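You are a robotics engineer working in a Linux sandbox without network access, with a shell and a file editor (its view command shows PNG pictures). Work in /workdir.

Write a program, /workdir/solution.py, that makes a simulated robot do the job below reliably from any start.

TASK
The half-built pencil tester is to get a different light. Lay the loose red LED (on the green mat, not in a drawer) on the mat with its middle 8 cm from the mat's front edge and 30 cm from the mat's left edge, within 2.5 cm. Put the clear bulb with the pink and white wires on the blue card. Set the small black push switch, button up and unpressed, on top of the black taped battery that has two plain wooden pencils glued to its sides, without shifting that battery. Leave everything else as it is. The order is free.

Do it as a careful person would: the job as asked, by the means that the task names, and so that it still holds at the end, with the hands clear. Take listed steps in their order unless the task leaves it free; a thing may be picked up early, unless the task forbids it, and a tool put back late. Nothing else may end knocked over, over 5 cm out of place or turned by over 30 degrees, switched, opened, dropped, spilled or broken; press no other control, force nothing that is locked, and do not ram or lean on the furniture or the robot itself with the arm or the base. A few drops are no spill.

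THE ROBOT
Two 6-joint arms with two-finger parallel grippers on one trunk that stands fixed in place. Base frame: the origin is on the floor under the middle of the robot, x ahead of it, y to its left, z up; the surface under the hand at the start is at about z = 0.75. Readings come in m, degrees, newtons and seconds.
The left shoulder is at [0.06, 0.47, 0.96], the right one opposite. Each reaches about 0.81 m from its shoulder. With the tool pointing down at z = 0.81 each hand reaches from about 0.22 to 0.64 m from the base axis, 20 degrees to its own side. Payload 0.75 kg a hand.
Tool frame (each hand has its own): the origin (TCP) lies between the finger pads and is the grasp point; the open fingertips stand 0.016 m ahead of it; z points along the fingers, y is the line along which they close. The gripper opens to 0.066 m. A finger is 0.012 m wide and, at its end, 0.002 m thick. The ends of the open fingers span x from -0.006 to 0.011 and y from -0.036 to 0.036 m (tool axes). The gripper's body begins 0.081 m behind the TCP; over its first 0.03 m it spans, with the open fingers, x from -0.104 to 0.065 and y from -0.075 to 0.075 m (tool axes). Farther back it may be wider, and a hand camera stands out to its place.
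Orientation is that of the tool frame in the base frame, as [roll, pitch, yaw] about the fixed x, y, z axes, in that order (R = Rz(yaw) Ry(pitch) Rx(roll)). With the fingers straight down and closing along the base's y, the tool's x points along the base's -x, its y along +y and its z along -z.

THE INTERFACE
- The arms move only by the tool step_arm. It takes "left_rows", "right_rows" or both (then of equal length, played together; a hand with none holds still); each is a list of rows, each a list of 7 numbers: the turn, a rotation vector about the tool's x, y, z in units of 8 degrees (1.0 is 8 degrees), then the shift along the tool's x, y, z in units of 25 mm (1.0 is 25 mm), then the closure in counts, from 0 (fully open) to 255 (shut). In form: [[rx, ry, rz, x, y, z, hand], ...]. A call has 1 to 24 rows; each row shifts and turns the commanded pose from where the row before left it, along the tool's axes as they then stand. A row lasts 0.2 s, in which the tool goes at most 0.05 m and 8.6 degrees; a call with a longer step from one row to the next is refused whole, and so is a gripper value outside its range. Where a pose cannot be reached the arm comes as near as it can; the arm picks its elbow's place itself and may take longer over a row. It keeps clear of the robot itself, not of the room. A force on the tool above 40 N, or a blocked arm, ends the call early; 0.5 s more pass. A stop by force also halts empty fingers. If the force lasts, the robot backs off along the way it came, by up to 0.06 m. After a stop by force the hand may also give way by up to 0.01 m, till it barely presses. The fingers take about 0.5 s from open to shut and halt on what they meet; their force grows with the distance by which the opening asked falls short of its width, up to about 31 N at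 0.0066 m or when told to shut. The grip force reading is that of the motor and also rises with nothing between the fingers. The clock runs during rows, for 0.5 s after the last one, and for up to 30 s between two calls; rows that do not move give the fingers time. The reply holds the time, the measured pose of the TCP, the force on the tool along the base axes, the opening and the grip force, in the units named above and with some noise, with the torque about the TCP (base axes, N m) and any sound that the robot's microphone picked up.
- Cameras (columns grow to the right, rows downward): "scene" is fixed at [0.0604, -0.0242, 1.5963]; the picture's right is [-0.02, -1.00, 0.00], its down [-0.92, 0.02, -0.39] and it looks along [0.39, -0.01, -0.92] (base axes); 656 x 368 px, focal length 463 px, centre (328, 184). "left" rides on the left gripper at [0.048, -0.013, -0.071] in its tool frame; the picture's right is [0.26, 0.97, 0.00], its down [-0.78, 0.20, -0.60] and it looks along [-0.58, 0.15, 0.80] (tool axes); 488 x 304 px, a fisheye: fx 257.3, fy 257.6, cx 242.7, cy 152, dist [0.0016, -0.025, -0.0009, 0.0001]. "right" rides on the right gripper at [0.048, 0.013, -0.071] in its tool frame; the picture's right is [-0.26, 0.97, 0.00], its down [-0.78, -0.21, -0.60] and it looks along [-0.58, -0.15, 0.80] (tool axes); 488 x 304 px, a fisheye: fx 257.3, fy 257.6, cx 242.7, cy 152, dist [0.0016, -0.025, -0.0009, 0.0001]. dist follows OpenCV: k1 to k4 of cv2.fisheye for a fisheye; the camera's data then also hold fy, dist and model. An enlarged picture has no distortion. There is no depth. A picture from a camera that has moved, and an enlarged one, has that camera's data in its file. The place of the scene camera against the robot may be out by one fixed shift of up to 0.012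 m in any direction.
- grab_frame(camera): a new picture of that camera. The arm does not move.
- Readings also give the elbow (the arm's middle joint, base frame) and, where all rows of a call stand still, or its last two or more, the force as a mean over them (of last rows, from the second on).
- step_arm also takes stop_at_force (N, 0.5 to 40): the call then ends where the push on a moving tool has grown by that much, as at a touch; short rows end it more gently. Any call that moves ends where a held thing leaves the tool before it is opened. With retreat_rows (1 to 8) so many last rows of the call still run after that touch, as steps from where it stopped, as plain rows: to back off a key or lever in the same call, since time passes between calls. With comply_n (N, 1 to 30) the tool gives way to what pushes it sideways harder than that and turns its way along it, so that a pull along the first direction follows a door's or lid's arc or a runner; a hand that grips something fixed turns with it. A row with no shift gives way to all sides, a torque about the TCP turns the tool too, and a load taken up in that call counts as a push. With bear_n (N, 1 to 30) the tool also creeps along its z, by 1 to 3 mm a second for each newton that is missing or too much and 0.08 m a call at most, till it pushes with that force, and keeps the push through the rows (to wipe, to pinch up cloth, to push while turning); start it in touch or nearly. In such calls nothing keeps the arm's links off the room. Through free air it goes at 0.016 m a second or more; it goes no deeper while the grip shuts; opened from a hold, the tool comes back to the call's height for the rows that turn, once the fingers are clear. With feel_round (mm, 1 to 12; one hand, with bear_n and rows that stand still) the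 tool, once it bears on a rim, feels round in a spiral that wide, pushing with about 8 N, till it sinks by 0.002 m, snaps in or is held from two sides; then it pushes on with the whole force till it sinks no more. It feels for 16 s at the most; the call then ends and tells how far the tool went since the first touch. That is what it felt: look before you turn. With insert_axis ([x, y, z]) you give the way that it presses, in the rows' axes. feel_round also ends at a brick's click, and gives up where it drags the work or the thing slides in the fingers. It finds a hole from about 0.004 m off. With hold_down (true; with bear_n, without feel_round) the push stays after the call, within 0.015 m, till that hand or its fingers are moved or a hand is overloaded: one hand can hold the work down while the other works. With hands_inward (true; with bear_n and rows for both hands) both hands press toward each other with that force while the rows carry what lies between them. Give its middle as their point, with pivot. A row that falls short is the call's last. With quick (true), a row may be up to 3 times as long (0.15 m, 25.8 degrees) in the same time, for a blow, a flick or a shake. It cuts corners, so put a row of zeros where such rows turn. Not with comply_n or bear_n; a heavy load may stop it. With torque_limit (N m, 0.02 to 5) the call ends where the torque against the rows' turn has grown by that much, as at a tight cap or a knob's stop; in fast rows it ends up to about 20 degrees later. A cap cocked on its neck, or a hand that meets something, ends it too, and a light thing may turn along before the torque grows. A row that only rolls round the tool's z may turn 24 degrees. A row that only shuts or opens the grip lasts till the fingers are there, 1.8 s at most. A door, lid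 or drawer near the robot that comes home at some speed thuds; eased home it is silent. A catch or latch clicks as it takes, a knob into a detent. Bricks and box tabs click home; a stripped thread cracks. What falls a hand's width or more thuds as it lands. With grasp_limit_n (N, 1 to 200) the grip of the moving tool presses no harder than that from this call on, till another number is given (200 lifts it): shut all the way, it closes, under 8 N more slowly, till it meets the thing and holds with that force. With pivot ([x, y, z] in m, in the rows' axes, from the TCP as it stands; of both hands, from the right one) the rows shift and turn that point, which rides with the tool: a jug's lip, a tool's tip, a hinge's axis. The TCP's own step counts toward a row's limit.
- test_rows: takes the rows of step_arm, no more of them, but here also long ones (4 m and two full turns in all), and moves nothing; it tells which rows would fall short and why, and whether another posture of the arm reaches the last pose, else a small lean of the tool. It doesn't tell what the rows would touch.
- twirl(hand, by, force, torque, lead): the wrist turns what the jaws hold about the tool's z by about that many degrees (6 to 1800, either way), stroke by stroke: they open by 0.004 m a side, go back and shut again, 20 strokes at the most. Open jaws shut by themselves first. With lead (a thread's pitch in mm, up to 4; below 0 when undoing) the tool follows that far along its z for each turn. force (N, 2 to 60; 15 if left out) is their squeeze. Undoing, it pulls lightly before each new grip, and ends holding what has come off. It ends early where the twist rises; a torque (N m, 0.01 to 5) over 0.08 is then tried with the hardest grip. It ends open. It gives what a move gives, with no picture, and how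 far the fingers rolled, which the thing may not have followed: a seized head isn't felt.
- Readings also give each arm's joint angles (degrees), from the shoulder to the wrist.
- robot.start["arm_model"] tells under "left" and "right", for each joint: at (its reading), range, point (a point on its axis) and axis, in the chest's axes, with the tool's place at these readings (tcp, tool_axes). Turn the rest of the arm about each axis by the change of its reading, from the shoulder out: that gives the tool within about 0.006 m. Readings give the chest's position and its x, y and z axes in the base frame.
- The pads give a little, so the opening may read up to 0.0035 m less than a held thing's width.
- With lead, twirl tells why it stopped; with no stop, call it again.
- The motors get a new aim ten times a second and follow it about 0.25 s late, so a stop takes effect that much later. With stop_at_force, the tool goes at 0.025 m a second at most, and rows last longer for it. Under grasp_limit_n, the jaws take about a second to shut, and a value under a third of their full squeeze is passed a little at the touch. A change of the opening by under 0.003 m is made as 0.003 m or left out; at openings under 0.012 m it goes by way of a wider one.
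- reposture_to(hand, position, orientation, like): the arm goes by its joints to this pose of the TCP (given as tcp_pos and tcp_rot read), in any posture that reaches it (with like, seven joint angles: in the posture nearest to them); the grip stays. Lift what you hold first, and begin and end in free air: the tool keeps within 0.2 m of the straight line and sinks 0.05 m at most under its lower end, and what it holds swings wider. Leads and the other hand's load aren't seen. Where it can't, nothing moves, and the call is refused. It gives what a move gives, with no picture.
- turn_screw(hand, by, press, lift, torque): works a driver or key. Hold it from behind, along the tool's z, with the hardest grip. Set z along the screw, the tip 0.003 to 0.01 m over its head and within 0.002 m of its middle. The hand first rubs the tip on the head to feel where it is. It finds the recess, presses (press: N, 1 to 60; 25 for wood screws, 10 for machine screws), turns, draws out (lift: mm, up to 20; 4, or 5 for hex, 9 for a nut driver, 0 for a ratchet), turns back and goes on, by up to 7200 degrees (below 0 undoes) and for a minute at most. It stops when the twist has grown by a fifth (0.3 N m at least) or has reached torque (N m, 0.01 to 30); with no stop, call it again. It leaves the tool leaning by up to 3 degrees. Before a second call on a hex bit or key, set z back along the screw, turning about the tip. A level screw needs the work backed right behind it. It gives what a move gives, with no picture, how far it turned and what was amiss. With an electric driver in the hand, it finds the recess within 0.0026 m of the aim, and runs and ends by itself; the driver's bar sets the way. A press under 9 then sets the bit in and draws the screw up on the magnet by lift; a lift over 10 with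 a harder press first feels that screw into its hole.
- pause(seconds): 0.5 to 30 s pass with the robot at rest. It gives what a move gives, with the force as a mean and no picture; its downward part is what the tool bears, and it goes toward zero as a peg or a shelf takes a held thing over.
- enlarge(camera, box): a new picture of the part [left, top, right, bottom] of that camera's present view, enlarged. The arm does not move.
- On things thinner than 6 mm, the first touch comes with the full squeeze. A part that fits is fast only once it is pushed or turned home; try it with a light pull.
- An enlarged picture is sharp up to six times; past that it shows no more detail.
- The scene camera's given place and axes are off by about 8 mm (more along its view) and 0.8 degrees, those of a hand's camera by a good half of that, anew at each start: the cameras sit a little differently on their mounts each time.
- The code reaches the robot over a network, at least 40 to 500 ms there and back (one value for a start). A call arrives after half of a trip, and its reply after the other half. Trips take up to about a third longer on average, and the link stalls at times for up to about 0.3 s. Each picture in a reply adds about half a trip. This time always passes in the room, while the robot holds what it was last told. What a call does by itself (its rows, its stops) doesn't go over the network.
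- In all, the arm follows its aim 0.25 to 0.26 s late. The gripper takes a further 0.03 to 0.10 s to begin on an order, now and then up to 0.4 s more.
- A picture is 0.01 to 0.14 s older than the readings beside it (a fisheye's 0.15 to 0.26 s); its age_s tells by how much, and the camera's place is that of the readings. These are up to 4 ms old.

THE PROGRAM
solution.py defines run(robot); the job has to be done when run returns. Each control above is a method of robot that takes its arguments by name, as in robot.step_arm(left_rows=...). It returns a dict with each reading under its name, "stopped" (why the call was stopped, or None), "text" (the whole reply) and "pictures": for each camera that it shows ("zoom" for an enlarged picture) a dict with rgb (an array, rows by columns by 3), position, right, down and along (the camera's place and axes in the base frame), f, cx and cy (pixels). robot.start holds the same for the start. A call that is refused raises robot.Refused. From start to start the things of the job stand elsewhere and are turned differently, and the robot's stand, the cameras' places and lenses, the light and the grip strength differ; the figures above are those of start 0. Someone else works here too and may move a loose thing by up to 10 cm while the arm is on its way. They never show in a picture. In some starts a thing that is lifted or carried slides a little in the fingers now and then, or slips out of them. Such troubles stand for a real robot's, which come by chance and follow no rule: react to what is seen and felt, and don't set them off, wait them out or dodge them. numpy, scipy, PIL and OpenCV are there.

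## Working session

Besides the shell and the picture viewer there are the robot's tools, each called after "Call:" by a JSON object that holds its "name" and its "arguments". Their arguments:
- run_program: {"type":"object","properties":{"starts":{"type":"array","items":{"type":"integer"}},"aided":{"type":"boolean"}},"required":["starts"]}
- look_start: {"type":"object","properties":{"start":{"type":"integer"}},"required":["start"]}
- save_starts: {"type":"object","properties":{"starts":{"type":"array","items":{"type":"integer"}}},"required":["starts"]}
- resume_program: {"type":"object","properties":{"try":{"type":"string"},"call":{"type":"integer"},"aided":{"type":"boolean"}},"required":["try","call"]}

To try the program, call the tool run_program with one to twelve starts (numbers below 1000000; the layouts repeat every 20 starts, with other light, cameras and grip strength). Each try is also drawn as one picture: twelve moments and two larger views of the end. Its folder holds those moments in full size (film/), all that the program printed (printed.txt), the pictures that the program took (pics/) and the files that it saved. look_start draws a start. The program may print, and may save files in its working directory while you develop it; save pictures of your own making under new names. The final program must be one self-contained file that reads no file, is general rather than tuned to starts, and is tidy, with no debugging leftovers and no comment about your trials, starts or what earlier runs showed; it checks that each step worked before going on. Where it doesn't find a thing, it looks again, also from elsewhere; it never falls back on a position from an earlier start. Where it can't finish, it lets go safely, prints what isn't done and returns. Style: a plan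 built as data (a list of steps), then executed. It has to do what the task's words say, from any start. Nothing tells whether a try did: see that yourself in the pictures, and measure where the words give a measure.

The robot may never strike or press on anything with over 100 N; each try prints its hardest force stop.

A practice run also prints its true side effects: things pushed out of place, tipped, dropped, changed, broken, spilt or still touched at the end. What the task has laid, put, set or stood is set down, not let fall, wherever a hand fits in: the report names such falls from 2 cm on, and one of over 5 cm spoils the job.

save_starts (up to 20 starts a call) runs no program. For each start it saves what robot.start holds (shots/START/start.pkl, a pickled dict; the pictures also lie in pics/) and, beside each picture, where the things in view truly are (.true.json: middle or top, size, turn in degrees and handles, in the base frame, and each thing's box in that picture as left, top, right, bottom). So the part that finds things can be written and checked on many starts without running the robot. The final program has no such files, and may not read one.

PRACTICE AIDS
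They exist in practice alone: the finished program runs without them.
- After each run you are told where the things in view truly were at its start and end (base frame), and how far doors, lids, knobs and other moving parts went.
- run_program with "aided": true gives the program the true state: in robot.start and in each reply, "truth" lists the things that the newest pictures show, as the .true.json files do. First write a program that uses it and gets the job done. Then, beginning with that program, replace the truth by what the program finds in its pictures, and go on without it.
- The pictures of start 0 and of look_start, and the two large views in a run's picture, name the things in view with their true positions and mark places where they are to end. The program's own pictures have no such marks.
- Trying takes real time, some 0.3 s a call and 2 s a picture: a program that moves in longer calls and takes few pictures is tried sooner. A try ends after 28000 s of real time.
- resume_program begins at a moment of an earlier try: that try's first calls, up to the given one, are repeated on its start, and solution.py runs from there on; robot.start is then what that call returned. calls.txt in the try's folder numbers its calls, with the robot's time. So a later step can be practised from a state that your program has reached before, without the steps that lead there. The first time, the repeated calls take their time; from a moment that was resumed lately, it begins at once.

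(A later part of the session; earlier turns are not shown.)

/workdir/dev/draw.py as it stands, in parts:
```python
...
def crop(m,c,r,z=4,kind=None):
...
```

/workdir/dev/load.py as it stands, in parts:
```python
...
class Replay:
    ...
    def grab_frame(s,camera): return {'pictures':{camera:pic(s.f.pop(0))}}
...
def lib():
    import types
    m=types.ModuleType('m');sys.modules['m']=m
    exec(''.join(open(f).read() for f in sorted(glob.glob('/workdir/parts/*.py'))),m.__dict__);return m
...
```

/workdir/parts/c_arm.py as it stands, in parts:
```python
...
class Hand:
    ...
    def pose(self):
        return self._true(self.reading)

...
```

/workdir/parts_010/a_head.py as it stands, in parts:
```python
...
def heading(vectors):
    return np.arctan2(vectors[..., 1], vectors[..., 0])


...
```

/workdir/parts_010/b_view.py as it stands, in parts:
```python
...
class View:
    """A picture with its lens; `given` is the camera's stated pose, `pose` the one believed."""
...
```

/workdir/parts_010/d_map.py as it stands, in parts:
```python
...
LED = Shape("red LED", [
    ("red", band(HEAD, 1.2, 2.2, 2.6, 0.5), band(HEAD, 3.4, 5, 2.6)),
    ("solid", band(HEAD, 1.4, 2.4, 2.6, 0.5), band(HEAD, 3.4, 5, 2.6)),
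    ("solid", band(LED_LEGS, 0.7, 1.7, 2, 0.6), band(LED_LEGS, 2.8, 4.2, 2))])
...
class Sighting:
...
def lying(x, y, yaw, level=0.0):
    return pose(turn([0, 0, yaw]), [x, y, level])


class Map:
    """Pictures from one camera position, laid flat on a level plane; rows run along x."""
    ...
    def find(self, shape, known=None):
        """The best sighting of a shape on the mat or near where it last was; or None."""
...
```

```bash
cd /workdir; grep -v "^open 0.066\|^  look \|^lookout" runs/014_start18/log.txt | cut -c1-130 | awk 'NR<=215'
```

```text
open 0.044 -> 0.0441
mount [ 41.2 -10.  -83.7]
open 0.044 -> 0.0441
mount [ 40.6   9.4 -84.3]
survey 0
  find red LED [  67.4 -207.     0. ] -90 sc 0.80 1
  find blue card [  96.4 -444.8    0. ] 90 sc 0.94 1
  find battery [ 202.8 -232.4    0. ] 9 sc 0.94 1
PLAN red LED left lean 0 skew 0 open 16 spot [130.  22.  -3.] 60 None
open 0.0162 -> 0.016
33s move l 1 to [  67.4 -206.8   36. ] 90 miss [-0.7  0.4 -0.2] 0.4deg op 16.0
  track 0 red LED [  67.6 -207.5    0. ] -89 sc 0.81 d [ 0.2 -0.5  0. ] 1
36s move l 1 to [  67.6 -207.3   22. ] 91 miss [ 1.   0.9 -0. ] 0.2deg op 16.0
  track 1 red LED [  67.6 -207.5    0. ] -90 sc 0.80 d [0. 0. 0.] -1
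38s move l 1 to [  67.6 -207.3   10. ] 90 miss [-0.6  0.5 -0.1] 0.2deg op 16.0
  track 2 red LED [  67.6 -207.9    0. ] -90 sc 0.78 d [ 0.  -0.4  0. ] 0
40s move l 1 to [  67.6 -207.7    0. ] 90 miss [ 0.1 -0.4  0.2] 0.4deg op 16.0
LAND [ 0.4 -0.4  0.2]
open 0 -> 0.0042
44s move l 1 to [  69.  -209.7   12.3] 90 miss [-0.6 -1.5  2.5] 0.2deg op 4.2
48s move l 11 to [ 136.2 -179.5   15.3] 119 miss [-0.8  0.1 -0.8] 0.2deg op 4.2
52s move l 11 to [ 186.4 -137.9   15.3] 152 miss [ 0.7 -0.9  0.8] 0.2deg op 4.2
55s move l 10 to [196.7 -91.1  15.3] -179 miss [ 0.9  1.1 -0.9] 0.1deg op 4.2
59s move l 10 to [173.9 -36.1  15.3] -149 miss [ 0.2  0.  -1.2] 0.2deg op 4.2
63s move l 10 to [130.9  23.6  15.3] -120 miss [ 0.9  0.8 -0.3] 0.3deg op 4.2
!! look the left camera does not make out the mat's grid
66s move l 1 to [131.8  24.4  27. ] -120 miss [ 2.9 -1.   1.4] 0.7deg op 4.2
!! look the left camera does not make out the mat's grid
!! look the left camera does not make out the mat's grid
!! look the left camera does not make out the mat's grid
open 0 -> 0.0042
open 0.0112 -> 0.0113
!! advance Trouble("the left camera does not make out the mat's grid")
=== real job
survey 1
  find wired bulb [ 261.9 -419.8    0. ] -16 sc 0.75 1
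  find blue card [  96.4 -444.8    0. ] 90 sc 0.94 1
  find red LED none
  find push switch [ 260.7 -362.7    0. ] 71 sc 0.65 1
  find battery [ 202.8 -232.     0. ] 9 sc 0.94 1
  find push switch none
PLAN wired bulb right lean -8 skew 0 open 16 spot [24.   0.   0.8] -40 blue card
open 0.0162 -> 0.016
194s move r 1 to [ 262.3 -419.9   36.7] 164 miss [-0.9  0.1  0.1] 0.4deg op 16.0
  track 3 wired bulb [ 262.1 -419.8    0. ] -16 sc 0.82 d [0.2 0.  0. ] 0
197s move r 1 to [ 262.5 -419.9   22.7] 164 miss [-0.4 -0.5 -2.6] 0.2deg op 16.0
  track 4 wired bulb [ 262.1 -419.6    0. ] -16 sc 0.82 d [0.  0.2 0. ] 0
199s move r 1 to [ 262.5 -419.7   10.7] 164 miss [-1.4 -1.3 -1.8] 0.6deg op 16.0
  track 5 wired bulb [ 261.9 -419.8    0. ] -16 sc 0.82 d [-0.2 -0.2  0. ] 0
201s move r 1 to [ 262.3 -419.9    0.7] 164 miss [0.3 0.2 0.7] 0.4deg op 16.0
LAND [0.5 0.3 0.7]
open 0 -> 0.0044
204s move r 1 to [ 262.6 -419.8   12.8] 164 miss [ 0.5  0.2 -0.5] 0.3deg op 4.4
208s move r 10 to [ 215.5 -418.8   20.8] -175 miss [0.  0.9 1.9] 0.3deg op 4.4
212s move r 10 to [ 158.2 -418.4   15.8] -153 miss [ 0.4  0.5 -0.1] 0.2deg op 4.4
215s move r 10 to [  96.9 -420.3   15.8] -130 miss [-0.4 -0.3  0. ] 0.2deg op 4.4
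  track 6 blue card [  96.4 -444.8    0. ] 90 sc 0.94 d [0. 0. 0.] 0
218s move r 1 to [  96.9 -420.3   11. ] -130 miss [ 1.  -0.2  1. ] 0.5deg op 4.4
220s move r 1 to [  96.9 -420.3    3. ] -130 miss [0.6 0.5 1.2] 0.3deg op 4.4
LAND [0.7 0.6 1.1]
open 0.012199999999999999 -> 0.0124
223s move r 1 to [  98.8 -419.5   34.2] -130 miss [ 0.4 -0.4  1.2] 0.5deg op 12.4
  track 7 wired bulb [  97.4 -420.3    0.8] 50 sc 0.82 d [1.  0.5 0. ] -0
survey 2
  find wired bulb [  97.5 -420.7    0. ] 49 sc 0.73 1
  find blue card [  96.4 -445.3    0. ] 90 sc 0.93 1
  find red LED [  91.7 -438.     0. ] 61 sc 0.52 1
  find push switch [ 260.7 -362.7    0. ] 71 sc 0.65 1
  find battery [ 202.8 -232.4    0. ] 9 sc 0.94 1
  find push switch none
PLAN red LED right lean -8 skew 0 open 16 spot [  86.9 -288.1    0. ] 60 None
open 0.0162 -> 0.0174
299s move r 1 to [  93.1 -438.    37.5] -124 miss [-0.6 -0.9 -0.9] 0.5deg op 17.4
  track 8 red LED [  91.3 -438.     0.8] 62 sc 0.48 d [-1.5  0.4  0. ] 6
302s move r 1 to [  91.5 -437.6   23.5] -118 miss [-0.5 -0.5 -0.1] 0.2deg op 17.4
  track 9 red LED [  91.6 -437.7    0.8] 62 sc 0.48 d [0.3 0.3 0. ] 0
304s move r 1 to [  91.8 -437.3   11.5] -118 miss [0.2 0.2 1. ] 0.2deg op 17.4
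  track 10 red LED none
!! advance Trouble('the red LED is no longer where it was')
survey 3
  find wired bulb [  97.5 -420.7    0. ] 49 sc 0.73 1
  find blue card [  96.4 -445.3    0. ] 90 sc 0.93 1
  find red LED [  91.7 -438.     0. ] 61 sc 0.52 1
  find push switch [ 260.7 -362.7    0. ] 71 sc 0.65 1
  find battery [ 202.8 -232.4    0. ] 9 sc 0.94 1
  find push switch none
PLAN push switch right lean -30 skew 0 open 24 spot [ 9.5 -3.8 18. ] 10 battery
open 0.0235 -> 0.0231
376s move r 1 to [ 261.7 -359.8   40.2] -109 miss [-0.5 -0.1 -0.9] 0.2deg op 23.1
  track 11 push switch none
!! advance Trouble('the push switch is no longer where it was')
survey 4
  find wired bulb [  97.5 -420.7    0. ] 49 sc 0.73 1
  find blue card [  96.4 -445.3    0. ] 90 sc 0.93 1
  find red LED [  91.7 -438.     0. ] 61 sc 0.53 1
  find push switch [ 184.4 -361.5    0. ] 83 sc 0.78 1
  find battery [ 202.8 -232.4    0. ] 9 sc 0.94 1
  find push switch none
PLAN red LED right lean -23 skew 0 open 16 spot [  86.9 -288.1    0. ] 60 None
open 0.0162 -> 0.0176
450s move r 1 to [  93.8 -439.1   38.7] -124 miss [-0.1 -2.  -0.8] 0.4deg op 17.6
  track 12 red LED [  91.2 -438.1    0.8] 62 sc 0.48 d [-1.7  2.3  0. ] 5
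453s move r 1 to [  92.  -436.7   24.7] -118 miss [ 3.3  1.  -0.1] 0.7deg op 17.6
  track 13 red LED none
!! advance Trouble('the red LED is no longer where it was')
survey 5
  find wired bulb [  97.5 -420.7    0. ] 49 sc 0.73 1
  find blue card [  96.4 -445.3    0. ] 90 sc 0.93 1
  find red LED [  91.7 -438.     0. ] 61 sc 0.52 1
  find push switch [ 184.4 -361.5    0. ] 83 sc 0.78 1
  find battery [ 202.8 -232.4    0. ] 9 sc 0.94 1
  find push switch none
PLAN push switch right lean -30 skew 0 open 24 spot [ 9.5 -3.8 18. ] 10 battery
open 0.0235 -> 0.0231
526s move r 1 to [ 184.8 -358.4   40.2] -97 miss [ 0.6 -1.6  0.8] 0.5deg op 23.1
  track 14 push switch [ 184.  -361.7    0. ] 83 sc 0.78 d [-0.5 -0.2  0. ] 0
528s move r 1 to [ 184.3 -358.6   26.2] -97 miss [-0.3  1.7  1.3] 0.3deg op 23.1
  track 15 push switch [ 184.1 -361.5    0. ] 83 sc 0.74 d [0.2 0.2 0. ] 0
530s move r 1 to [ 184.5 -358.4   14.2] -97 miss [0.9 1.1 0.8] 0.4deg op 23.1
  track 16 push switch [ 184.1 -362.     0. ] 82 sc 0.65 d [ 0.  -0.5  0. ] -1
532s move r 1 to [ 184.5 -358.9    4.2] -98 miss [-1.4 -0.8 -1.4] 0.6deg op 23.1
LAND [-1.3 -0.9 -1.4]
open 0 -> 0.0122
536s move r 1 to [ 184.9 -360.2   16.8] -98 miss [-1.6 -1.5 -1.7] 0.3deg op 12.2
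open 0.02 -> 0.0202
open 0 -> 0.0002
541s move r 1 to [ 182.7 -363.1   27.5] -98 miss [-0.3 -0.8 -1.2] 0.3deg op 0.2
open 0 -> 0.0002
open 0.0072 -> 0.0065
!! advance Trouble('the push switch is not between the fingers')
survey 6
  find wired bulb [  97.7 -420.6    0. ] 49 sc 0.73 1
  find blue card [  96.4 -445.3    0. ] 90 sc 0.93 1
  find red LED [  91.9 -438.     0. ] 61 sc 0.53 1
  find push switch [ 183.7 -363.4    0. ] 82 sc 0.79 1
  find battery [ 202.8 -232.4    0. ] 9 sc 0.94 1
  find push switch none
PLAN red LED right lean 16 skew 0 open 16 spot [  93.2 -303.5    0. ] -15 None
open 0.0162 -> 0.0174
615s move r 1 to [  92.1 -439.6   38.1] -124 miss [ 0.8 -0.4 -1. ] 0.6deg op 17.4
  track 17 red LED [  91.6 -437.8    0.8] 62 sc 0.49 d [-1.   1.1  0. ] 6
618s move r 1 to [  91.2 -438.6   24.1] -118 miss [ 0.1 -0.1  0.1] 0.4deg op 17.4
  track 18 red LED [  91.6 -437.8    0.8] 62 sc 0.49 d [-0. -0.  0.] 1
620s move r 1 to [  91.2 -438.6   12.1] -118 miss [-0.4  0.7 -0.4] 0.2deg op 17.4
  track 19 red LED [  91.6 -437.8    0.8] 62 sc 0.48 d [0. 0. 0.] 0
623s move r 1 to [  91.2 -438.6    2.1] -118 miss [ 0.5 -0.1  1.3] 0.2deg op 17.4
LAND [ 0.8 -0.   1.3]
open 0 -> 0.0
open 0 -> 0.0
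open 0.007 -> 0.0059
!! advance Trouble('the red LED is not between the fingers')
survey 7
  find wired bulb [ 107.2 -428.2    0. ] 48 sc 0.75 1
  find blue card [  93.3 -444.5    0. ] 88 sc 0.93 1
  find red LED [ 101.2 -444.6    0. ] 60 sc 0.52 1
  find push switch [ 183.7 -363.4    0. ] 82 sc 0.79 1
  find battery [ 202.8 -232.4    0. ] 9 sc 0.94 1
  find push switch none
PLAN push switch right lean 23 skew 0 open 24 spot [ 9.5 -3.8 18. ] 10 battery
open 0.0235 -> 0.0235
702s move r 1 to [ 184.  -360.9   39.7] 82 miss [-0.6  0.   0.1] 0.4deg op 23.5
  track 20 push switch [ 183.8 -363.6    0. ] 82 sc 0.83 d [ 0.2 -0.2  0. ] 0
704s move r 1 to [ 184.2 -361.1   25.7] 82 miss [-0.1 -0.1 -0.6] 0.3deg op 23.5
  track 21 push switch [ 183.7 -363.6    0. ] 81 sc 0.84 d [-0.1  0.   0. ] -1
706s move r 1 to [ 184.1 -361.1   13.7] 81 miss [-1.  -0.2  0.9] 0.3deg op 23.5
  track 22 push switch [ 183.5 -363.4    0. ] 82 sc 0.82 d [-0.2  0.2  0. ] 1
708s move r 1 to [ 183.9 -360.9    3.7] 82 miss [ 0.3  0.1 -0.3] 0.3deg op 23.5
LAND [ 0.4 -0.2 -0.4]
open 0 -> 0.0122
712s move r 1 to [ 185.8 -360.3   15.5] 82 miss [1.2 0.1 0. ] 0.4deg op 12.2
716s move r 11 to [ 116.6 -346.6   18.5] 127 miss [ 1.1 -0.8  0.8] 0.2deg op 12.2
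720s move r 11 to [  75.  -378.7   18.5] 178 miss [ 1.1  0.  -0.4] 0.5deg op 12.0
724s move r 11 to [  95.  -415.    18.5] -132 miss [-1.1  0.3  0. ] 0.1deg op 12.0
728s move r 11 to [ 157.5 -406.6   18.5] -81 miss [ 0.7  0.4 -0.4] 0.1deg op 12.0
732s move r 11 to [ 212.7 -336.8   18.5] -31 miss [ 0.3 -0.9  0. ] 0.1deg op 12.0
736s move r 11 to [ 216.  -233.5   33.5] 19 miss [-0.5  1.2 -0.6] 6.1deg op 12.0
  track 23 battery [ 201.7 -232.     0. ] 9 sc 0.48 d [-1.1  0.4  0. ] -0
738s move r 1 to [ 217.8 -232.7   46. ] 18 miss [-1.7 -1.1 -2.5] 0.5deg op 12.0
742s move r 12 to [ 229.5 -348.4   18.8] -31 miss [-0.1 -1.2  0.9] 0.3deg op 12.0
746s move r 11 to [ 176.8 -436.1   18.9] -81 miss [0.1 0.3 0.3] 0.3deg op 12.0
750s move r 11 to [ 101.8 -456.1   23.8] -132 miss [0.2 0.6 0.8] 0.2deg op 12.0
754s move r 11 to [  64.3 -415.5   18.6] 178 miss [0.5 0.3 0.4] 0.1deg op 12.0
758s move r 11 to [  97.4 -364.4   18.5] 130 miss [-0.2  0.  -0.6] 0.2deg op 12.0
762s move r 11 to [ 184.  -360.1   18.5] 82 miss [ 0.  -0.5 -1.2] 0.1deg op 12.0
764s move r 1 to [ 184.  -360.1   12.5] 82 miss [-1.  -1.2 -0.8] 0.2deg op 12.0
766s move r 1 to [ 184.  -360.1    4.5] 82 miss [ 1.   0.8 -0.8] 0.4deg op 12.0
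LAND [ 1.   0.7 -0.7]
open 0.0195 -> 0.0189
769s move r 1 to [ 185.3 -359.1   33.9] 82 miss [ 0.5 -0.1 -0.7] 0.3deg op 18.9
  track 24 push switch [ 185.3 -362.5    0. ] 83 sc 0.83 d [1.8 1.  0. ] 1
!! advance Trouble('the battery is no longer where it was')
survey 8
  find wired bulb [ 107.2 -428.2    0. ] 48 sc 0.75 1
  find blue card [  93.3 -444.5    0. ] 88 sc 0.93 1
  find red LED [ 101.2 -444.6    0. ] 60 sc 0.52 1
  find push switch [ 185.3 -362.3    0. ] 83 sc 0.78 1
  find battery [ 202.8 -232.4    0. ] 9 sc 0.94 1
  find push switch none
PLAN red LED right lean -8 skew 0 open 16 spot [  86.9 -288.1    0. ] 60 None
open 0.0162 -> 0.0176
885s move r 1 to [ 102.8 -446.3   37.5] -125 miss [ 0.3 -0.1 -0.2] 0.3deg op 17.6
  track 25 red LED [ 100.4 -444.9    0.8] 62 sc 0.48 d [-2.1  1.8  0. ] 7
887s move r 1 to [ 100.6 -444.5   23.5] -118 miss [ 0.1 -0.   0.2] 0.1deg op 17.6
  track 26 red LED [ 100.6 -444.7    0.8] 61 sc 0.47 d [0.2 0.2 0. ] -1
890s move r 1 to [ 100.8 -444.3   11.5] -119 miss [ 0.6  0.2 -0.2] 0.3deg op 17.6
  track 27 red LED [ 100.4 -444.9    0.8] 62 sc 0.47 d [-0.2 -0.2  0. ] 1
892s move r 1 to [ 100.6 -444.5    1.5] -118 miss [-0.6  0.6  0.5] 0.2deg op 17.6
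LAND [-0.6  0.4  0.4]
open 0 -> 0.0
open 0 -> 0.0
open 0.007 -> 0.0061
!! advance Trouble('the red LED is not between the fingers')
survey 9
  find wired bulb none
  find blue card [  89.2 -445.3    0. ] 87 sc 0.96 1
```

```bash
cd /workdir; grep -v "^open 0.066\|^  look \|^lookout" runs/014_start18/log.txt | cut -c1-130 | awk 'NR>215' | grep -v "find blue\|find battery"; awk '$2>62 && $2<82' runs/014_start18/calls.txt; cat dev/t12.py
```

```text
  find red LED none
  find push switch [ 185.3 -362.5    0. ] 83 sc 0.78 1
  find push switch none
PLAN push switch right lean 0 skew 0 open 24 spot [ 120. -300.    0.] 90 None
open 0.0235 -> 0.0237
1059s move r 1 to [ 185.3 -362.6   37.8] -97 miss [ 0.5 -0.8 -0.6] 0.6deg op 23.7
  track 28 push switch [ 185.1 -362.5    0. ] 83 sc 0.84 d [-0.2  0.   0. ] 0
1061s move r 1 to [ 185.1 -362.6   23.8] -97 miss [-1.2  0.  -1.6] 0.5deg op 23.7
  track 29 push switch [ 185.1 -362.3    0. ] 83 sc 0.83 d [0.  0.2 0. ] 0
1063s move r 1 to [ 185.1 -362.4   11.8] -97 miss [-0.3  0.6  0.6] 0.3deg op 23.7
  track 30 push switch [ 185.3 -362.3    0. ] 83 sc 0.81 d [0.2 0.  0. ] 0
1066s move r 1 to [ 185.3 -362.4    1.8] -97 miss [1.8 2.2 2.9] 0.6deg op 23.7
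1067s move r 1 to [ 187.  -359.9   14.7] -97 miss [1.9 1.5 2.3] 0.3deg op 23.7
1069s move r 1 to [ 184.  -364.2   -0.3] -97 miss [ 0.2 -0.9  0. ] 0.2deg op 23.9
1071s move r 1 to [ 184.2 -365.4    9.9] -97 miss [3.  2.2 3.9] 0.6deg op 23.7
1073s move r 1 to [ 184.8 -362.2    1.1] -97 miss [3.4 2.2 3.3] 0.7deg op 23.7
1075s move r 1 to [ 188.5 -360.2   14.3] -97 miss [2.6 1.8 3.7] 0.8deg op 23.7
1077s move r 1 to [ 182.6 -363.7   -0.7] -97 miss [-1.2 -1.4  0.7] 0.3deg op 23.9
1079s move r 1 to [ 181.5 -364.9    9.9] -97 miss [2.  2.7 4.3] 0.8deg op 23.7
1080s move r 1 to [ 185.2 -362.     0.6] -97 miss [-0.4  1.   3.4] 0.3deg op 23.7
LAND [-0.5  1.2  2.3]
!! advance Trouble('the fingers do not get down beside the push switch')
survey 10
  find wired bulb none
  find red LED none
  find push switch [ 185.3 -362.5    0. ] 83 sc 0.78 1
  find push switch none
PLAN red LED left lean -8 skew 0 open 16 spot [  76.5 -286.8    0. ] 105 None
open 0.0162 -> 0.0149
1241s move l 1 to [ 254.5 -103.9   36.7] 67 miss [-0.6 -0.2  0.6] 0.2deg op 14.9
  track 31 red LED none
!! advance Trouble('the red LED is no longer where it was')
survey 11
  find wired bulb none
  find red LED none
  find push switch [ 185.3 -362.5    0. ] 83 sc 0.78 1
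  find push switch none
PLAN push switch right lean 0 skew 0 open 24 spot [ 180. -360.    0.] 90 None
open 0.0235 -> 0.0231
1406s move r 1 to [ 185.3 -362.3   37.8] 83 miss [-0.9 -1.6 -0.5] 0.3deg op 23.1
  track 32 push switch [ 185.3 -362.5    0. ] 83 sc 0.85 d [0. 0. 0.] 0
1408s move r 1 to [ 185.3 -362.3   23.8] 83 miss [ 0.6 -0.6  0.4] 0.5deg op 23.1
  track 33 push switch [ 185.3 -362.5    0. ] 83 sc 0.84 d [0. 0. 0.] 0
1411s move r 1 to [ 185.3 -362.3   11.8] 83 miss [-0.1  0.   0.2] 0.2deg op 23.1
  track 34 push switch [ 185.5 -362.3    0. ] 83 sc 0.81 d [0.2 0.2 0. ] 0
1413s move r 1 to [ 185.5 -362.2    1.8] 83 miss [1.4 1.9 1.6] 0.5deg op 23.1
1415s move r 1 to [ 186.8 -360.2   13. ] 83 miss [ 0.9  1.2 -1.1] 0.2deg op 23.1
1416s move r 1 to [ 184.5 -363.5    1.8] 83 miss [-1.6 -0.4 -2.4] 0.4deg op 22.7
1418s move r 1 to [ 182.6 -364.2    9.9] 83 miss [1.1 1.2 0.2] 0.2deg op 23.1
1420s move r 1 to [ 186.5 -362.1    3.2] 83 miss [0.5 0.4 0.9] 0.2deg op 23.1
1422s move r 1 to [ 186.5 -362.1    1.7] 83 miss [-0.7 -1.4 -1.6] 0.4deg op 23.1
LAND [ 0.2 -1.6 -1.8]
open 0 -> 0.0124
1426s move r 1 to [ 185.1 -363.4   11.8] 83 miss [3.1 2.5 5.5] 0.6deg op 12.2
1429s move r 5 to [ 180.  -361.2   14.8] 90 miss [-2.2 -0.4  0.2] 0.5deg op 12.2
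1431s move r 1 to [ 180.  -361.2    9.5] 90 miss [ 0.7  1.6 -0. ] 0.5deg op 12.2
1432s move r 1 to [ 180.  -361.2    1.5] 90 miss [-1.2 -1.5 -1.7] 0.6deg op 12.2
LAND [-1.  -1.7 -1.5]
open 0.0195 -> 0.0191
1436s move r 1 to [ 179.2 -363.    30. ] 89 miss [2.9 2.  0.4] 0.6deg op 19.1
  track 35 push switch [ 178.4 -361.6    0. ] 90 sc 0.84 d [-1.6 -1.6  0. ] 0
survey 12
  find wired bulb none
  find red LED none
  find push switch [ 178.5 -361.5    0. ] 90 sc 0.79 1
  find push switch none
PLAN push switch right lean 0 skew 0 open 24 spot [ 120. -300.    0.] 105 None
open 0.0235 -> 0.0229
1601s move r 1 to [ 178.5 -361.4   37.8] 90 miss [ 0.4 -0.9  0.4] 0.5deg op 22.9
  track 36 push switch [ 178.5 -361.5    0. ] 90 sc 0.85 d [0. 0. 0.] 0
1603s move r 1 to [ 178.5 -361.4   23.8] 90 miss [-1.2 -0.8 -2.3] 0.4deg op 22.9
  track 37 push switch [ 178.5 -361.5    0. ] 90 sc 0.82 d [0. 0. 0.] 0
1606s move r 1 to [ 178.5 -361.4   11.8] 90 miss [0.2 0.7 1.2] 0.2deg op 22.9
  track 38 push switch [ 178.5 -361.5    0. ] 90 sc 0.80 d [0. 0. 0.] 0
1608s move r 1 to [ 178.5 -361.4    1.8] 90 miss [-0.   0.4  1.8] 0.3deg op 22.9
1609s move r 1 to [ 178.5 -361.4    0.4] 90 miss [ 0.  -0.3  1. ] 0.2deg op 22.9
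LAND [-0.1 -0.2 -0.4]
open 0 -> 0.0122
1613s move r 1 to [ 179.1 -361.5   13.6] 90 miss [1.7 1.4 1.5] 0.6deg op 12.2
1616s move r 7 to [ 150.4 -330.1   16.6] 98 miss [-0.1 -0.2  1. ] 0.1deg op 12.2
1619s move r 6 to [ 120.  -300.    16.6] 105 miss [ 0.1 -0.6  0.4] 0.4deg op 12.2
1621s move r 1 to [ 120.  -300.    10.6] 105 miss [2.5 3.3 2.5] 1.0deg op 12.2
1623s move r 1 to [ 120.  -300.     2.6] 105 miss [-1.7 -1.7 -2. ] 0.5deg op 12.2
LAND [-1.9 -1.7 -1.9]
open 0.0195 -> 0.0193
1626s move r 1 to [ 117.9 -302.7   29.9] 105 miss [-0.5  0.8  1.9] 0.2deg op 19.1
  track 39 push switch [ 117.8 -301.6    0. ] 106 sc 0.84 d [-2.2 -1.6  0. ] 1
survey 13
  find wired bulb none
  find red LED none
  find push switch [ 118.  -301.5    0. ] 106 sc 0.79 1
  find push switch none
PLAN push switch left lean -23 skew 0 open 24 spot [ 9.5 -3.8 18. ] 180 battery
open 0.0235 -> 0.0235
1788s move l 1 to [ 118.6 -303.8   39.7] 106 miss [-1.4  0.8 -2.7] 0.5deg op 23.5
  track 40 push switch [ 117.8 -301.5    0. ] 105 sc 0.80 d [-0.2  0.   0. ] -1
1791s move l 1 to [ 118.4 -303.8   25.7] 105 miss [-0.9  1.5 -1.4] 0.3deg op 23.5
  track 41 push switch [ 117.6 -301.5    0. ] 105 sc 0.76 d [-0.2  0.   0. ] 0
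1793s move l 1 to [ 118.2 -303.8   13.7] 105 miss [-0.3 -1.  -0.4] 0.3deg op 23.5
  track 42 push switch [ 117.8 -301.3    0. ] 105 sc 0.70 d [0.2 0.2 0. ] 0
1795s move l 1 to [ 118.4 -303.6    3.7] 105 miss [ 0.1 -0.8  2.2] 0.2deg op 23.5
1797s move l 1 to [ 118.4 -303.6    2.1] 105 miss [ 0.3 -0.3  0.1] 0.1deg op 23.5
LAND [ 0.3 -0.4 -1.4]
open 0 -> 0.0122
1800s move l 1 to [ 119.5 -305.2   14.5] 105 miss [-0.2  0.7  0.7] 0.2deg op 12.2
1804s move l 10 to [ 173.2 -301.3   17.5] 133 miss [-1.1 -0.2 -1.4] 0.6deg op 12.0
1807s move l 9 to [ 207.5 -275.1   27.5] 161 miss [-0.8  1.4 -4. ] 1.1deg op 12.0
1811s move l 9 to [ 216.9 -234.    32.5] -171 miss [-0.3 -3.3  1.6] 3.1deg op 12.0
  track 43 battery [ 203.1 -233.     0. ] 9 sc 0.70 d [ 0.3 -0.7  0. ] 0
1814s move l 1 to [ 216.9 -234.    31.9] -171 miss [ 0.5 -0.5  1.8] 3.5deg op 12.0
1815s move l 1 to [ 216.9 -234.    23.9] -171 miss [0.1 0.2 0.5] 3.1deg op 12.0
LAND [0.1 0.2 0.6]
open 0.0195 -> 0.0189
1819s move l 1 to [ 217.1 -234.1   54.4] -170 miss [-0.8  0.7 -0.5] 0.4deg op 18.9
  track 44 push switch [ 214.4 -235.    18. ] -162 sc 0.59 d [ 1.6 -0.4  0. ] 9
survey 14
  find wired bulb none
  find red LED none
  find push switch none
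  find push switch [ 214.  -232.4   18. ] 7 sc 0.70 1
end 1974.0
53 63.2 s step_arm
54 63.3 s grab_frame
55 65.6 s step_arm
56 65.7 s grab_frame
57 66.3 s grab_frame
58 66.9 s grab_frame
59 68.3 s step_arm
60 69.4 s step_arm
61 70.4 s step_arm
62 71.6 s step_arm
63 72.7 s step_arm
64 73.7 s reposture_to
65 75.9 s reposture_to
66 76.0 s enlarge
67 76.2 s enlarge
68 76.4 s enlarge
69 76.6 s enlarge
70 76.8 s enlarge
71 77.0 s enlarge
import sys,pickle;sys.path.insert(0,'dev')
from load import *;import cv2
L=lib();ims=[]
for run in sys.argv[1:]:
    R=pickle.load(open(run+'/recs.pkl','rb'))
    for d,name,P,side in R['tracks']:
        if name!='battery':continue
        v=L.View.__new__(L.View);v.__dict__=d;k=L.Sighting(P,side);sh=L.BATTERY_FROM_NEAR
        m=L.Map.around([v],k.place,sh.radius+0.015,sh.grain/5);f=m.refine(sh,k)
        def clues(k): return [tuple(round(float(x),2) for x in (m.sample(c,k.carry(a)).sum()/(1e-6+m.sample('seen',k.carry(a)).sum()),m.sample(c,k.carry(b)).sum()/(1e-6+m.sample('seen',k.carry(b)).sum()),m.sample('seen',k.carry(a)).mean(),m.sample('seen',k.carry(b)).mean())) for c,a,b in sh.clues]
        off=[round(float(m.refine(sh,L.Sighting(P@L.lying(*o))).score),2) for o in((0.02,0,0),(-0.02,0,0),(0.05,0,0),(-0.05,0,0),(0,0.012,0),(0,-0.012,0),(0,0.035,0),(0,-0.035,0))]
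        print(run[5:],round(float(f.score),2),((f.place-k.place)*1000).round(1),clues(k),off)
        im=m.rgb.copy()
        for c,a,b in sh.clues:
            for pts,col in((a,(255,0,0)),(b,(0,0,255))):
                for x,y in ((m._flatten(k.carry(pts))-m.low)/m.cell).astype(int): cv2.circle(im,(int(y),int(x)),1,col,-1)
        ims.append(cv2.resize(im[::-1,::-1][:,220:-220],None,fx=0.6,fy=0.6,interpolation=cv2.INTER_AREA));break
Image.fromarray(np.hstack([i[:560,:290] for i in ims[:6]])).save('v/a.png')
```

```bash
cd /workdir; python3 - <<'E'
import glob,re,collections,numpy as np
d=collections.defaultdict(list)
for f in sorted(glob.glob('runs/00[89]*/log.txt')+glob.glob('runs/01[02]*/log.txt')):
    for l in open(f):
        m=re.match(r'\s+(find|track)\s+(?:\d+ )?([a-zA-Z ]+?) \[([^\]]*)\] (-?\d+) sc ([\d.]+)',l)
        if m:
            z=float(m[3].split()[2])
            d[m[1],m[2],z>10].append((float(m[5]),f.split('/')[1]))
for k,v in sorted(d.items()):
    v.sort(); print(k,len(v),[f'{a:.2f}@{b}' for a,b in v[:4]],'median',v[len(v)//2][0])
E
ls shots | wc -l; ls dev
```

```text
('find', 'battery', False) 136 ['0.92@008_start45', '0.92@009_start45', '0.92@009_start45', '0.92@010_start53'] median 0.94
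('find', 'blue card', False) 136 ['0.90@009_start35', '0.90@009_start35', '0.90@009_start35', '0.90@009_start35'] median 0.96
('find', 'push switch', False) 80 ['0.47@009_start21', '0.47@009_start21', '0.48@009_start21', '0.50@009_start35'] median 0.79
('find', 'push switch', True) 56 ['0.35@008_start43', '0.35@008_start43', '0.35@008_start43', '0.35@008_start43'] median 0.38
('find', 'red LED', False) 136 ['0.72@008_start45', '0.74@008_start32', '0.74@008_start45', '0.74@009_start45'] median 0.83
('find', 'wired bulb', False) 136 ['0.57@010_start47', '0.59@010_start47', '0.59@010_start47', '0.59@012_start21'] median 0.71
('track', 'battery', False) 20 ['0.26@009_start26', '0.27@009_start26', '0.31@009_start26', '0.32@009_start26'] median 0.72
('track', 'blue card', False) 22 ['0.69@008_start31', '0.72@010_start52', '0.87@010_start54', '0.90@009_start45'] median 0.96
('track', 'push switch', False) 88 ['0.54@010_start47', '0.56@010_start47', '0.57@010_start47', '0.57@010_start47'] median 0.71
('track', 'push switch', True) 45 ['0.37@008_start45', '0.38@008_start45', '0.38@008_start45', '0.38@008_start45'] median 0.45
('track', 'red LED', False) 88 ['0.74@009_start26', '0.75@008_start31', '0.75@010_start26', '0.75@010_start40'] median 0.8
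('track', 'wired bulb', False) 112 ['0.43@008_start31', '0.44@009_start43', '0.44@012_start50', '0.45@008_start43'] median 0.73
20
base.py
blind.py
collect.py
debug.py
draw.py
fine.py
fine2.py
fr2.py
fric.py
fz.py
geo.py
kin.py
load.py
mc.py
mont.py
offmat.py
t1.py
t10.py
t11.py
t12.py
t13.py
t14.py
t15.py
t16.py
t2.py
t3.py
t4.py
t5.py
t6.py
t7.py
t8.py
t9.py
tab.py
tiles.pkl
```

```bash
cd /workdir; grep -n -B1 "track.*wired bulb.*sc 0.[45]\|track.*wired bulb none" runs/01[02]*/log.txt runs/009*/log.txt | cut -c1-170 | head -40; python3 dev/t12.py runs/014_start18 runs/013_start16 runs/012_start{49,50,21,11} runs/010_start54 2>&1 | cut -c1-260
```

```text
runs/010_start50/log.txt-16-49s move r 1 to [ 275.1 -392.8   36.7] 171 miss [ 0.4 -0.9 -0.8] 0.6deg op 15.9
runs/010_start50/log.txt:17:  track 0 wired bulb [ 274.8 -392.9    0. ] 172 sc 0.55 d [ 0.1 -0.2  0. ] 1
runs/010_start50/log.txt-18-52s move r 1 to [ 275.2 -393.    22.7] 172 miss [1.2 0.7 0.9] 0.4deg op 15.9
runs/010_start50/log.txt:19:  track 1 wired bulb [ 275.1 -392.6    0. ] 172 sc 0.58 d [0.3 0.3 0. ] -1
--
runs/010_start50/log.txt-34-78s move r 1 to [  96.4 -468.6   32. ] -130 miss [-0.4 -1.2  0.4] 0.2deg op 12.4
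runs/010_start50/log.txt:35:  track 4 wired bulb [  99.1 -466.9    0.8] -128 sc 0.45 d [2.6 2.3 0. ] 2
--
runs/010_start53/log.txt-19-40s move r 1 to [ 262.6 -436.5   22.7] -173 miss [-0.3 -1.3 -2. ] 0.4deg op 16.1
runs/010_start53/log.txt:20:  track 1 wired bulb [ 262.3 -436.8    0. ] -172 sc 0.50 d [ 0.2 -0.2  0. ] 2
--
runs/010_start53/log.txt-36-64s move r 1 to [  98.9 -467.7   32.4] -130 miss [-0.5  0.8  0.2] 0.3deg op 12.4
runs/010_start53/log.txt:37:  track 4 wired bulb [  99.8 -465.8    0.8] -129 sc 0.47 d [3.4 3.4 0. ] 1
--
runs/012_start11/log.txt-46-122s move r 1 to [ 160.5 -378.9   22. ] -15 miss [-0.7  1.2  2. ] 0.3deg op 15.8
runs/012_start11/log.txt:47:  track 5 wired bulb [ 160.1 -378.5    0. ] -13 sc 0.53 d [-0.2  0.3  0. ] 2
--
runs/012_start11/log.txt-63-160s move r 1 to [  96.8 -470.3   33. ] -131 miss [-0.3 -0.2  1.2] 0.3deg op 12.2
runs/012_start11/log.txt:64:  track 8 wired bulb [  98.8 -468.1    0.8] -128 sc 0.47 d [2.3 0.7 0. ] 2
--
runs/012_start50/log.txt-16-50s move r 1 to [ 275.1 -392.8   36.7] 171 miss [-0.3  0.8 -1.1] 0.2deg op 15.9
runs/012_start50/log.txt:17:  track 0 wired bulb [ 275.2 -393.     0. ] 174 sc 0.52 d [ 0.5 -0.3  0. ] 3
runs/012_start50/log.txt-18-54s move r 1 to [ 275.6 -393.1   22.7] 174 miss [ 2.2 -0.5  1.2] 0.2deg op 15.9
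runs/012_start50/log.txt:19:  track 1 wired bulb [ 275.1 -392.9    0. ] 173 sc 0.52 d [-0.   0.2  0. ] -1
--
runs/012_start50/log.txt-36-89s move r 1 to [  97.1 -470.5   32.5] -131 miss [ 0.9 -0.9  1. ] 0.4deg op 12.4
runs/012_start50/log.txt:37:  track 4 wired bulb [  97.8 -468.4    0.8] -132 sc 0.44 d [1.4 0.9 0. ] -2
--
runs/009_start43/log.txt-19-51s move r 1 to [ 264.9 -426.4   23.3] -65 miss [ 2.5  0.  -0.3] 3.9deg op 16.0
runs/009_start43/log.txt:20:  track 1 wired bulb [ 265.5 -428.     0. ] -69 sc 0.44 d [ 0.3 -1.   0. ] -4
runs/009_start43/log.txt-21-54s move r 1 to [ 265.2 -427.3   11.3] -69 miss [-2.4 -2.8 -3.8] 2.1deg op 16.0
runs/009_start43/log.txt:22:  track 2 wired bulb [ 265.2 -426.8    0. ] -64 sc 0.48 d [-0.3  1.3  0. ] 5
--
runs/009_start43/log.txt-36-80s move r 1 to [  95.8 -468.1   31.9] -129 miss [-0.1 -1.   0.2] 0.5deg op 14.3
runs/009_start43/log.txt:37:  track 4 wired bulb [  93.3 -466.9    0.8] -130 sc 0.59 d [-3.2  2.4  0. ] 0
014_start18 0.48 [-1.1  0.4  0. ] [(0.93, 0.02, 0.48, 0.52), (0.96, 0.0, 0.76, 0.03)] [0.83, 0.41, 0.37, 0.34, 0.03, 0.02, 0.28, 0.4]
013_start16 0.73 [-0.5 -0.7  0. ] [(0.61, 0.0, 0.37, 0.37), (0.99, 0.0, 1.0, 0.97)] [0.72, 0.7, 0.6, 0.31, 0.19, 0.18, 0.02, 0.03]
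012_start49 0.74 [0.8 0.  0. ] [(0.76, 0.0, 0.34, 0.34), (0.99, 0.0, 0.99, 0.77)] [0.71, 0.66, 0.41, 0.32, 0.21, 0.27, 0.02, 0.03]
012_start50 0.75 [2.8 0.5 0. ] [(0.63, 0.0, 0.46, 0.43), (0.96, 0.0, 0.96, 0.65)] [0.74, 0.74, 0.64, 0.3, 0.15, 0.21, 0.02, 0.03]
012_start21 0.85 [0.8 0.  0. ] [(0.74, 0.01, 0.5, 0.5), (0.97, 0.0, 1.0, 0.82)] [0.81, 0.74, 0.69, 0.34, 0.08, 0.11, 0.02, 0.03]
012_start11 0.8 [1.3 1.  0. ] [(0.81, 0.06, 0.45, 0.46), (0.85, 0.0, 1.0, 0.85)] [0.78, 0.64, 0.62, 0.35, 0.09, 0.11, 0.03, 0.03]
010_start54 0.6 [4.2 1.1 0. ] [(0.65, 0.0, 0.36, 0.32), (1.0, 0.0, 0.24, 0.52)] [0.7, 0.33, 0.44, 0.26, 0.27, 0.28, 0.03, 0.24]
```

```bash
cd /workdir; cp solution.py /tmp/keep.py; cat > solution.py <<'E'
def run(robot):
    s=robot.start
    print(s['left_tcp_pos'],s['left_tcp_rot'],s['left_opening'])
    r=robot.grab_frame(camera='left')
    print([t for t in r.get('truth',[]) if 'led' in str(t)][:2])
E
```

```text
(no output)
```

Call:
{"name": "resume_program", "arguments": {"try": "014_start18", "call": 62, "aided": true}}

```text
start 18: the program ran to its end; ended at 72 s after 1 calls; force stops 0; side effects: none; picture: runs/015_start18/film.png
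truly, at the start (base frame, m): push switch middle [0.534, -0.107, 0.756], turned -109.0 degrees; taped battery middle [0.477, 0.023, 0.762], turned -81.0 degrees; release card middle [0.37, -0.19, 0.753], turned -90.0 degrees; led middle [0.341, 0.061, 0.756], turned -90.0 degrees; craft mat top [0.424, -0.045, 0.753], turned -90.0 degrees; pencil middle [0.423, -0.29, 0.756], turned -2.0 degrees; pencil middle [0.428, -0.32, 0.756], turned 2.0 degrees; wire middle [0.488, -0.174, 0.754]; brass wool tin middle [0.47, -0.376, 0.766], turned -90.0 degrees; craft mat middle [0.499, -0.045, 0.751], turned -90.0 degrees; glued pencil middle [0.464, 0.003, 0.762], turned 9.0 degrees; glued pencil middle [0.46, 0.038, 0.762], turned 9.0 degrees; wire middle [0.469, 0.025, 0.772]; battery clip middle [0.503, 0.027, 0.762], turned -81.0 degrees; wire middle [0.517, 0.109, 0.756]; soldering iron stand middle [0.465, -0.54, 0.773], turned -90.0 degrees
truly, at the end (base frame, m): push switch middle [0.534, -0.107, 0.756], turned -109.0 degrees; taped battery middle [0.477, 0.023, 0.762], turned -81.0 degrees; release card middle [0.37, -0.19, 0.753], turned -90.0 degrees; led middle [0.408, 0.26, 0.754], turned 60.0 degrees; craft mat top [0.424, -0.045, 0.753], turned -90.0 degrees; finished pencil tester middle [0.491, 0.331, 0.762], turned -15.0 degrees; wire middle [0.517, 0.109, 0.756]; battery meter middle [0.62, 0.335, 0.762], turned -98.0 degrees; glued pencil middle [0.46, 0.038, 0.762], turned 9.0 degrees; wire middle [0.469, 0.025, 0.772]; shavings drawer middle [0.63, 0.45, 0.764], slid to -0.0 (shut 0.0, open 0.048); acrylic bar middle [0.487, 0.544, 0.752], turned -88.0 degrees; soldering iron middle [0.464, -0.556, 0.784], turned -90.0 degrees; glued pencil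 middle [0.464, 0.003, 0.762], turned 9.0 degrees; beech block middle [0.453, 0.561, 0.754], turned -103.0 degrees; electric pencil sharpener middle [0.645, 0.45, 0.798], turned -90.0 degrees
truly, parts that move: shavings drawer slides from 0 (shut) to 48 (open) mm: -0 at the start, -0 to -0 on the way, -0 at the end
[0.4159, 0.2721, 0.7685] [-175.9, 4.2, -123.8] 0.0113
[{'name': 'led', 'centre': [0.408, 0.26, 0.754], 'size': [0.036, 0.005, 0.006], 'yaw': 60.0, 'tilt': 6, 'foot_top_z': [0.75, 0.759]}]
```

Call:
{"name": "resume_program", "arguments": {"try": "014_start18", "call": 65, "aided": true}}

```text
start 18: the program ran to its end; ended at 76 s after 1 calls; force stops 0; side effects: none; picture: runs/016_start18/film.png
truly, at the start (base frame, m): push switch middle [0.534, -0.107, 0.756], turned -109.0 degrees; taped battery middle [0.477, 0.023, 0.762], turned -81.0 degrees; release card middle [0.37, -0.19, 0.753], turned -90.0 degrees; led middle [0.341, 0.061, 0.756], turned -90.0 degrees; craft mat top [0.424, -0.045, 0.753], turned -90.0 degrees; pencil middle [0.423, -0.29, 0.756], turned -2.0 degrees; pencil middle [0.428, -0.32, 0.756], turned 2.0 degrees; wire middle [0.488, -0.174, 0.754]; brass wool tin middle [0.47, -0.376, 0.766], turned -90.0 degrees; craft mat middle [0.499, -0.045, 0.751], turned -90.0 degrees; glued pencil middle [0.464, 0.003, 0.762], turned 9.0 degrees; glued pencil middle [0.46, 0.038, 0.762], turned 9.0 degrees; wire middle [0.469, 0.025, 0.772]; battery clip middle [0.503, 0.027, 0.762], turned -81.0 degrees; wire middle [0.517, 0.109, 0.756]; soldering iron stand middle [0.465, -0.54, 0.773], turned -90.0 degrees
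truly, at the end (base frame, m): push switch middle [0.534, -0.107, 0.756], turned -109.0 degrees; taped battery middle [0.477, 0.023, 0.762], turned -81.0 degrees; release card middle [0.37, -0.19, 0.753], turned -90.0 degrees; led middle [0.403, 0.262, 0.754], turned 73.0 degrees; craft mat top [0.424, -0.045, 0.753], turned -90.0 degrees; soldering iron middle [0.464, -0.556, 0.784], turned -90.0 degrees; beech block middle [0.453, 0.561, 0.754], turned -103.0 degrees; soldering iron stand middle [0.465, -0.54, 0.773], turned -90.0 degrees; acrylic bar middle [0.487, 0.544, 0.752], turned -88.0 degrees; brass wool tin middle [0.47, -0.376, 0.766], turned -90.0 degrees; glass test dish middle [0.495, 0.67, 0.765], turned -90.0 degrees; steel bar middle [0.521, 0.568, 0.752], turned -96.0 degrees; pencil middle [0.428, -0.32, 0.756], turned 2.0 degrees; pencil middle [0.423, -0.29, 0.756], turned -2.0 degrees; copper strip middle [0.555, 0.55, 0.751], turned -81.0 degrees; water beaker middle [0.49, 0.775, 0.796], turned -90.0 degrees
truly, parts that move: shavings drawer slides from 0 (shut) to 48 (open) mm: -0 at the start, -0 to -0 on the way, -0 at the end
[0.2749, 0.5609, 0.9713] [-179.8, -1.0, -179.8] 0.0113
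[{'name': 'led', 'centre': [0.403, 0.262, 0.754], 'size': [0.036, 0.005, 0.006], 'yaw': 73.0, 'tilt': 6, 'foot_top_z': [0.75, 0.759]}]
```

```bash
cd /workdir; ls runs/015_start18 runs/015_start18/film; cat runs/015_start18/calls.txt | tail -8; python3 - <<'E'
import sys,pickle;sys.path.insert(0,'dev')
from PIL import Image
import glob
print(sorted(glob.glob('runs/014_start18/survey*.jpg')))
ims=[Image.open(f'runs/014_start18/survey{i}.jpg') for i in (1,2,6,8,9,14)]
W=Image.new('RGB',(1500,800))
for i,im in enumerate(ims):
    W.paste(im.crop((0,430,250,630)),(i*250,0))
    W.paste(im.crop((700,450,950,750)).resize((250,300)),(i*250,210))
W.crop((0,0,1500,510)).save('v/a.png')
E
```

```text
runs/015_start18:
calls.txt
film
film.png
pics
printed.txt
solution.py

runs/015_start18/film:
00_0s.png
01_5s.png
02_10s.png
03_16s.png
04_28s.png
05_33s.png
06_40s.png
07_48s.png
08_55s.png
09_63s.png
10_68s.png
11_72s.png
56 65.7 s grab_frame
57 66.3 s grab_frame
58 66.9 s grab_frame
59 68.3 s step_arm
60 69.4 s step_arm
61 70.4 s step_arm
62 71.6 s step_arm
63 71.8 s grab_frame
['runs/014_start18/survey0.jpg', 'runs/014_start18/survey1.jpg', 'runs/014_start18/survey10.jpg', 'runs/014_start18/survey11.jpg', 'runs/014_start18/survey12.jpg', 'runs/014_start18/survey13.jpg', 'runs/014_start18/survey14.jpg', 'runs/014_start18/survey2.jpg', 'runs/014_start18/survey3.jpg', 'runs/014_start18/survey4.jpg', 'runs/014_start18/survey5.jpg', 'runs/014_start18/survey6.jpg', 'runs/014_start18/survey7.jpg', 'runs/014_start18/survey8.jpg', 'runs/014_start18/survey9.jpg']
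```

```bash
cd /workdir; cat dev/load.py dev/t14.py | head -40; python3 - <<'E'
import sys,pickle;sys.path.insert(0,'dev')
from load import *
L=lib()
R=pickle.load(open('runs/014_start18/recs.pkl','rb'))
vs=[]
for d in R['last']:
    v=L.View.__new__(L.View);v.__dict__=d;v.clear=np.full(v.rgb.shape[:2],255,np.uint8);vs.append(v)
m=L.Map(vs,*L.WORK_AREA,L.MAP_CELL)
k=L.Sighting(L.lying(0.12,-0.04,0))
L.LED.enough=0.2
f=m.find(L.LED,k);print(f.place,f.score,np.degrees(L.heading(f.pose[:3,0])))
Image.fromarray(m.rgb[::-1,::-1][430:630,:250]).resize((1000,800)).save('v/a.png')
E
```

```text
import json,glob,numpy as np,os,sys
from PIL import Image
def pic(f):
    d=json.load(open(f[:-4]+'.json'));d={k:(np.array(v) if isinstance(v,list) else v) for k,v in d.items()}
    d['rgb']=np.array(Image.open(f).convert('RGB'));return d
class Replay:
    def __init__(s,run):
        s.f=[f for f in sorted(glob.glob(run+'/pics/*.png')) if not os.path.basename(f).startswith('000')]
    def grab_frame(s,camera): return {'pictures':{camera:pic(s.f.pop(0))}}
    def enlarge(s,camera,box): return {'pictures':{'zoom':pic(s.f.pop(0))}}
def lib():
    import types
    m=types.ModuleType('m');sys.modules['m']=m
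    exec(''.join(open(f).read() for f in sorted(glob.glob('/workdir/parts/*.py'))),m.__dict__);return m
def truth(s):
    th={}
    for c in ['scene','left','right']:
        for t in json.load(open(f'/workdir/shots/{s%20}/pics/000_{c}.true.json'))['things']:
            th.setdefault(t['name']+(' top' if 'top' in t else ''),t)
    m=th['craft mat top']['top'];org=np.array([m[0]+0.075-0.225,m[1]+0.3,0.753])
    return {k:(np.array(t['centre'])-org,t.get('yaw')) for k,t in th.items() if 'centre' in t},org
_D={}
def tiles(L,s):
    import pickle
    if not _D: _D.update(pickle.load(open('/workdir/dev/tiles.pkl','rb')))
    out=[]
    for d in _D[s]:
        v=L.View.__new__(L.View);v.__dict__=d;v.clear=np.full(v.rgb.shape[:2],255,np.uint8);out.append(v)
    return out
import sys,pickle;sys.path.insert(0,'dev')
from load import *;import cv2
L=lib();np.set_printoptions(precision=2,suppress=True)
def views(run,key='first'):
    R=pickle.load(open(run+'/recs.pkl','rb'));out=[]
    for d in (R['first'][0] if key=='first' else R['last']):
        v=L.View.__new__(L.View);v.__dict__=d;v.clear=np.full(v.rgb.shape[:2],255,np.uint8);out.append(v)
    return out
if __name__=='__main__':
  for run in sys.argv[1:]:
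    try: V=views(run)
[0.13278 0.01894 0.     ] 0.70135105 73.65186401145688
```

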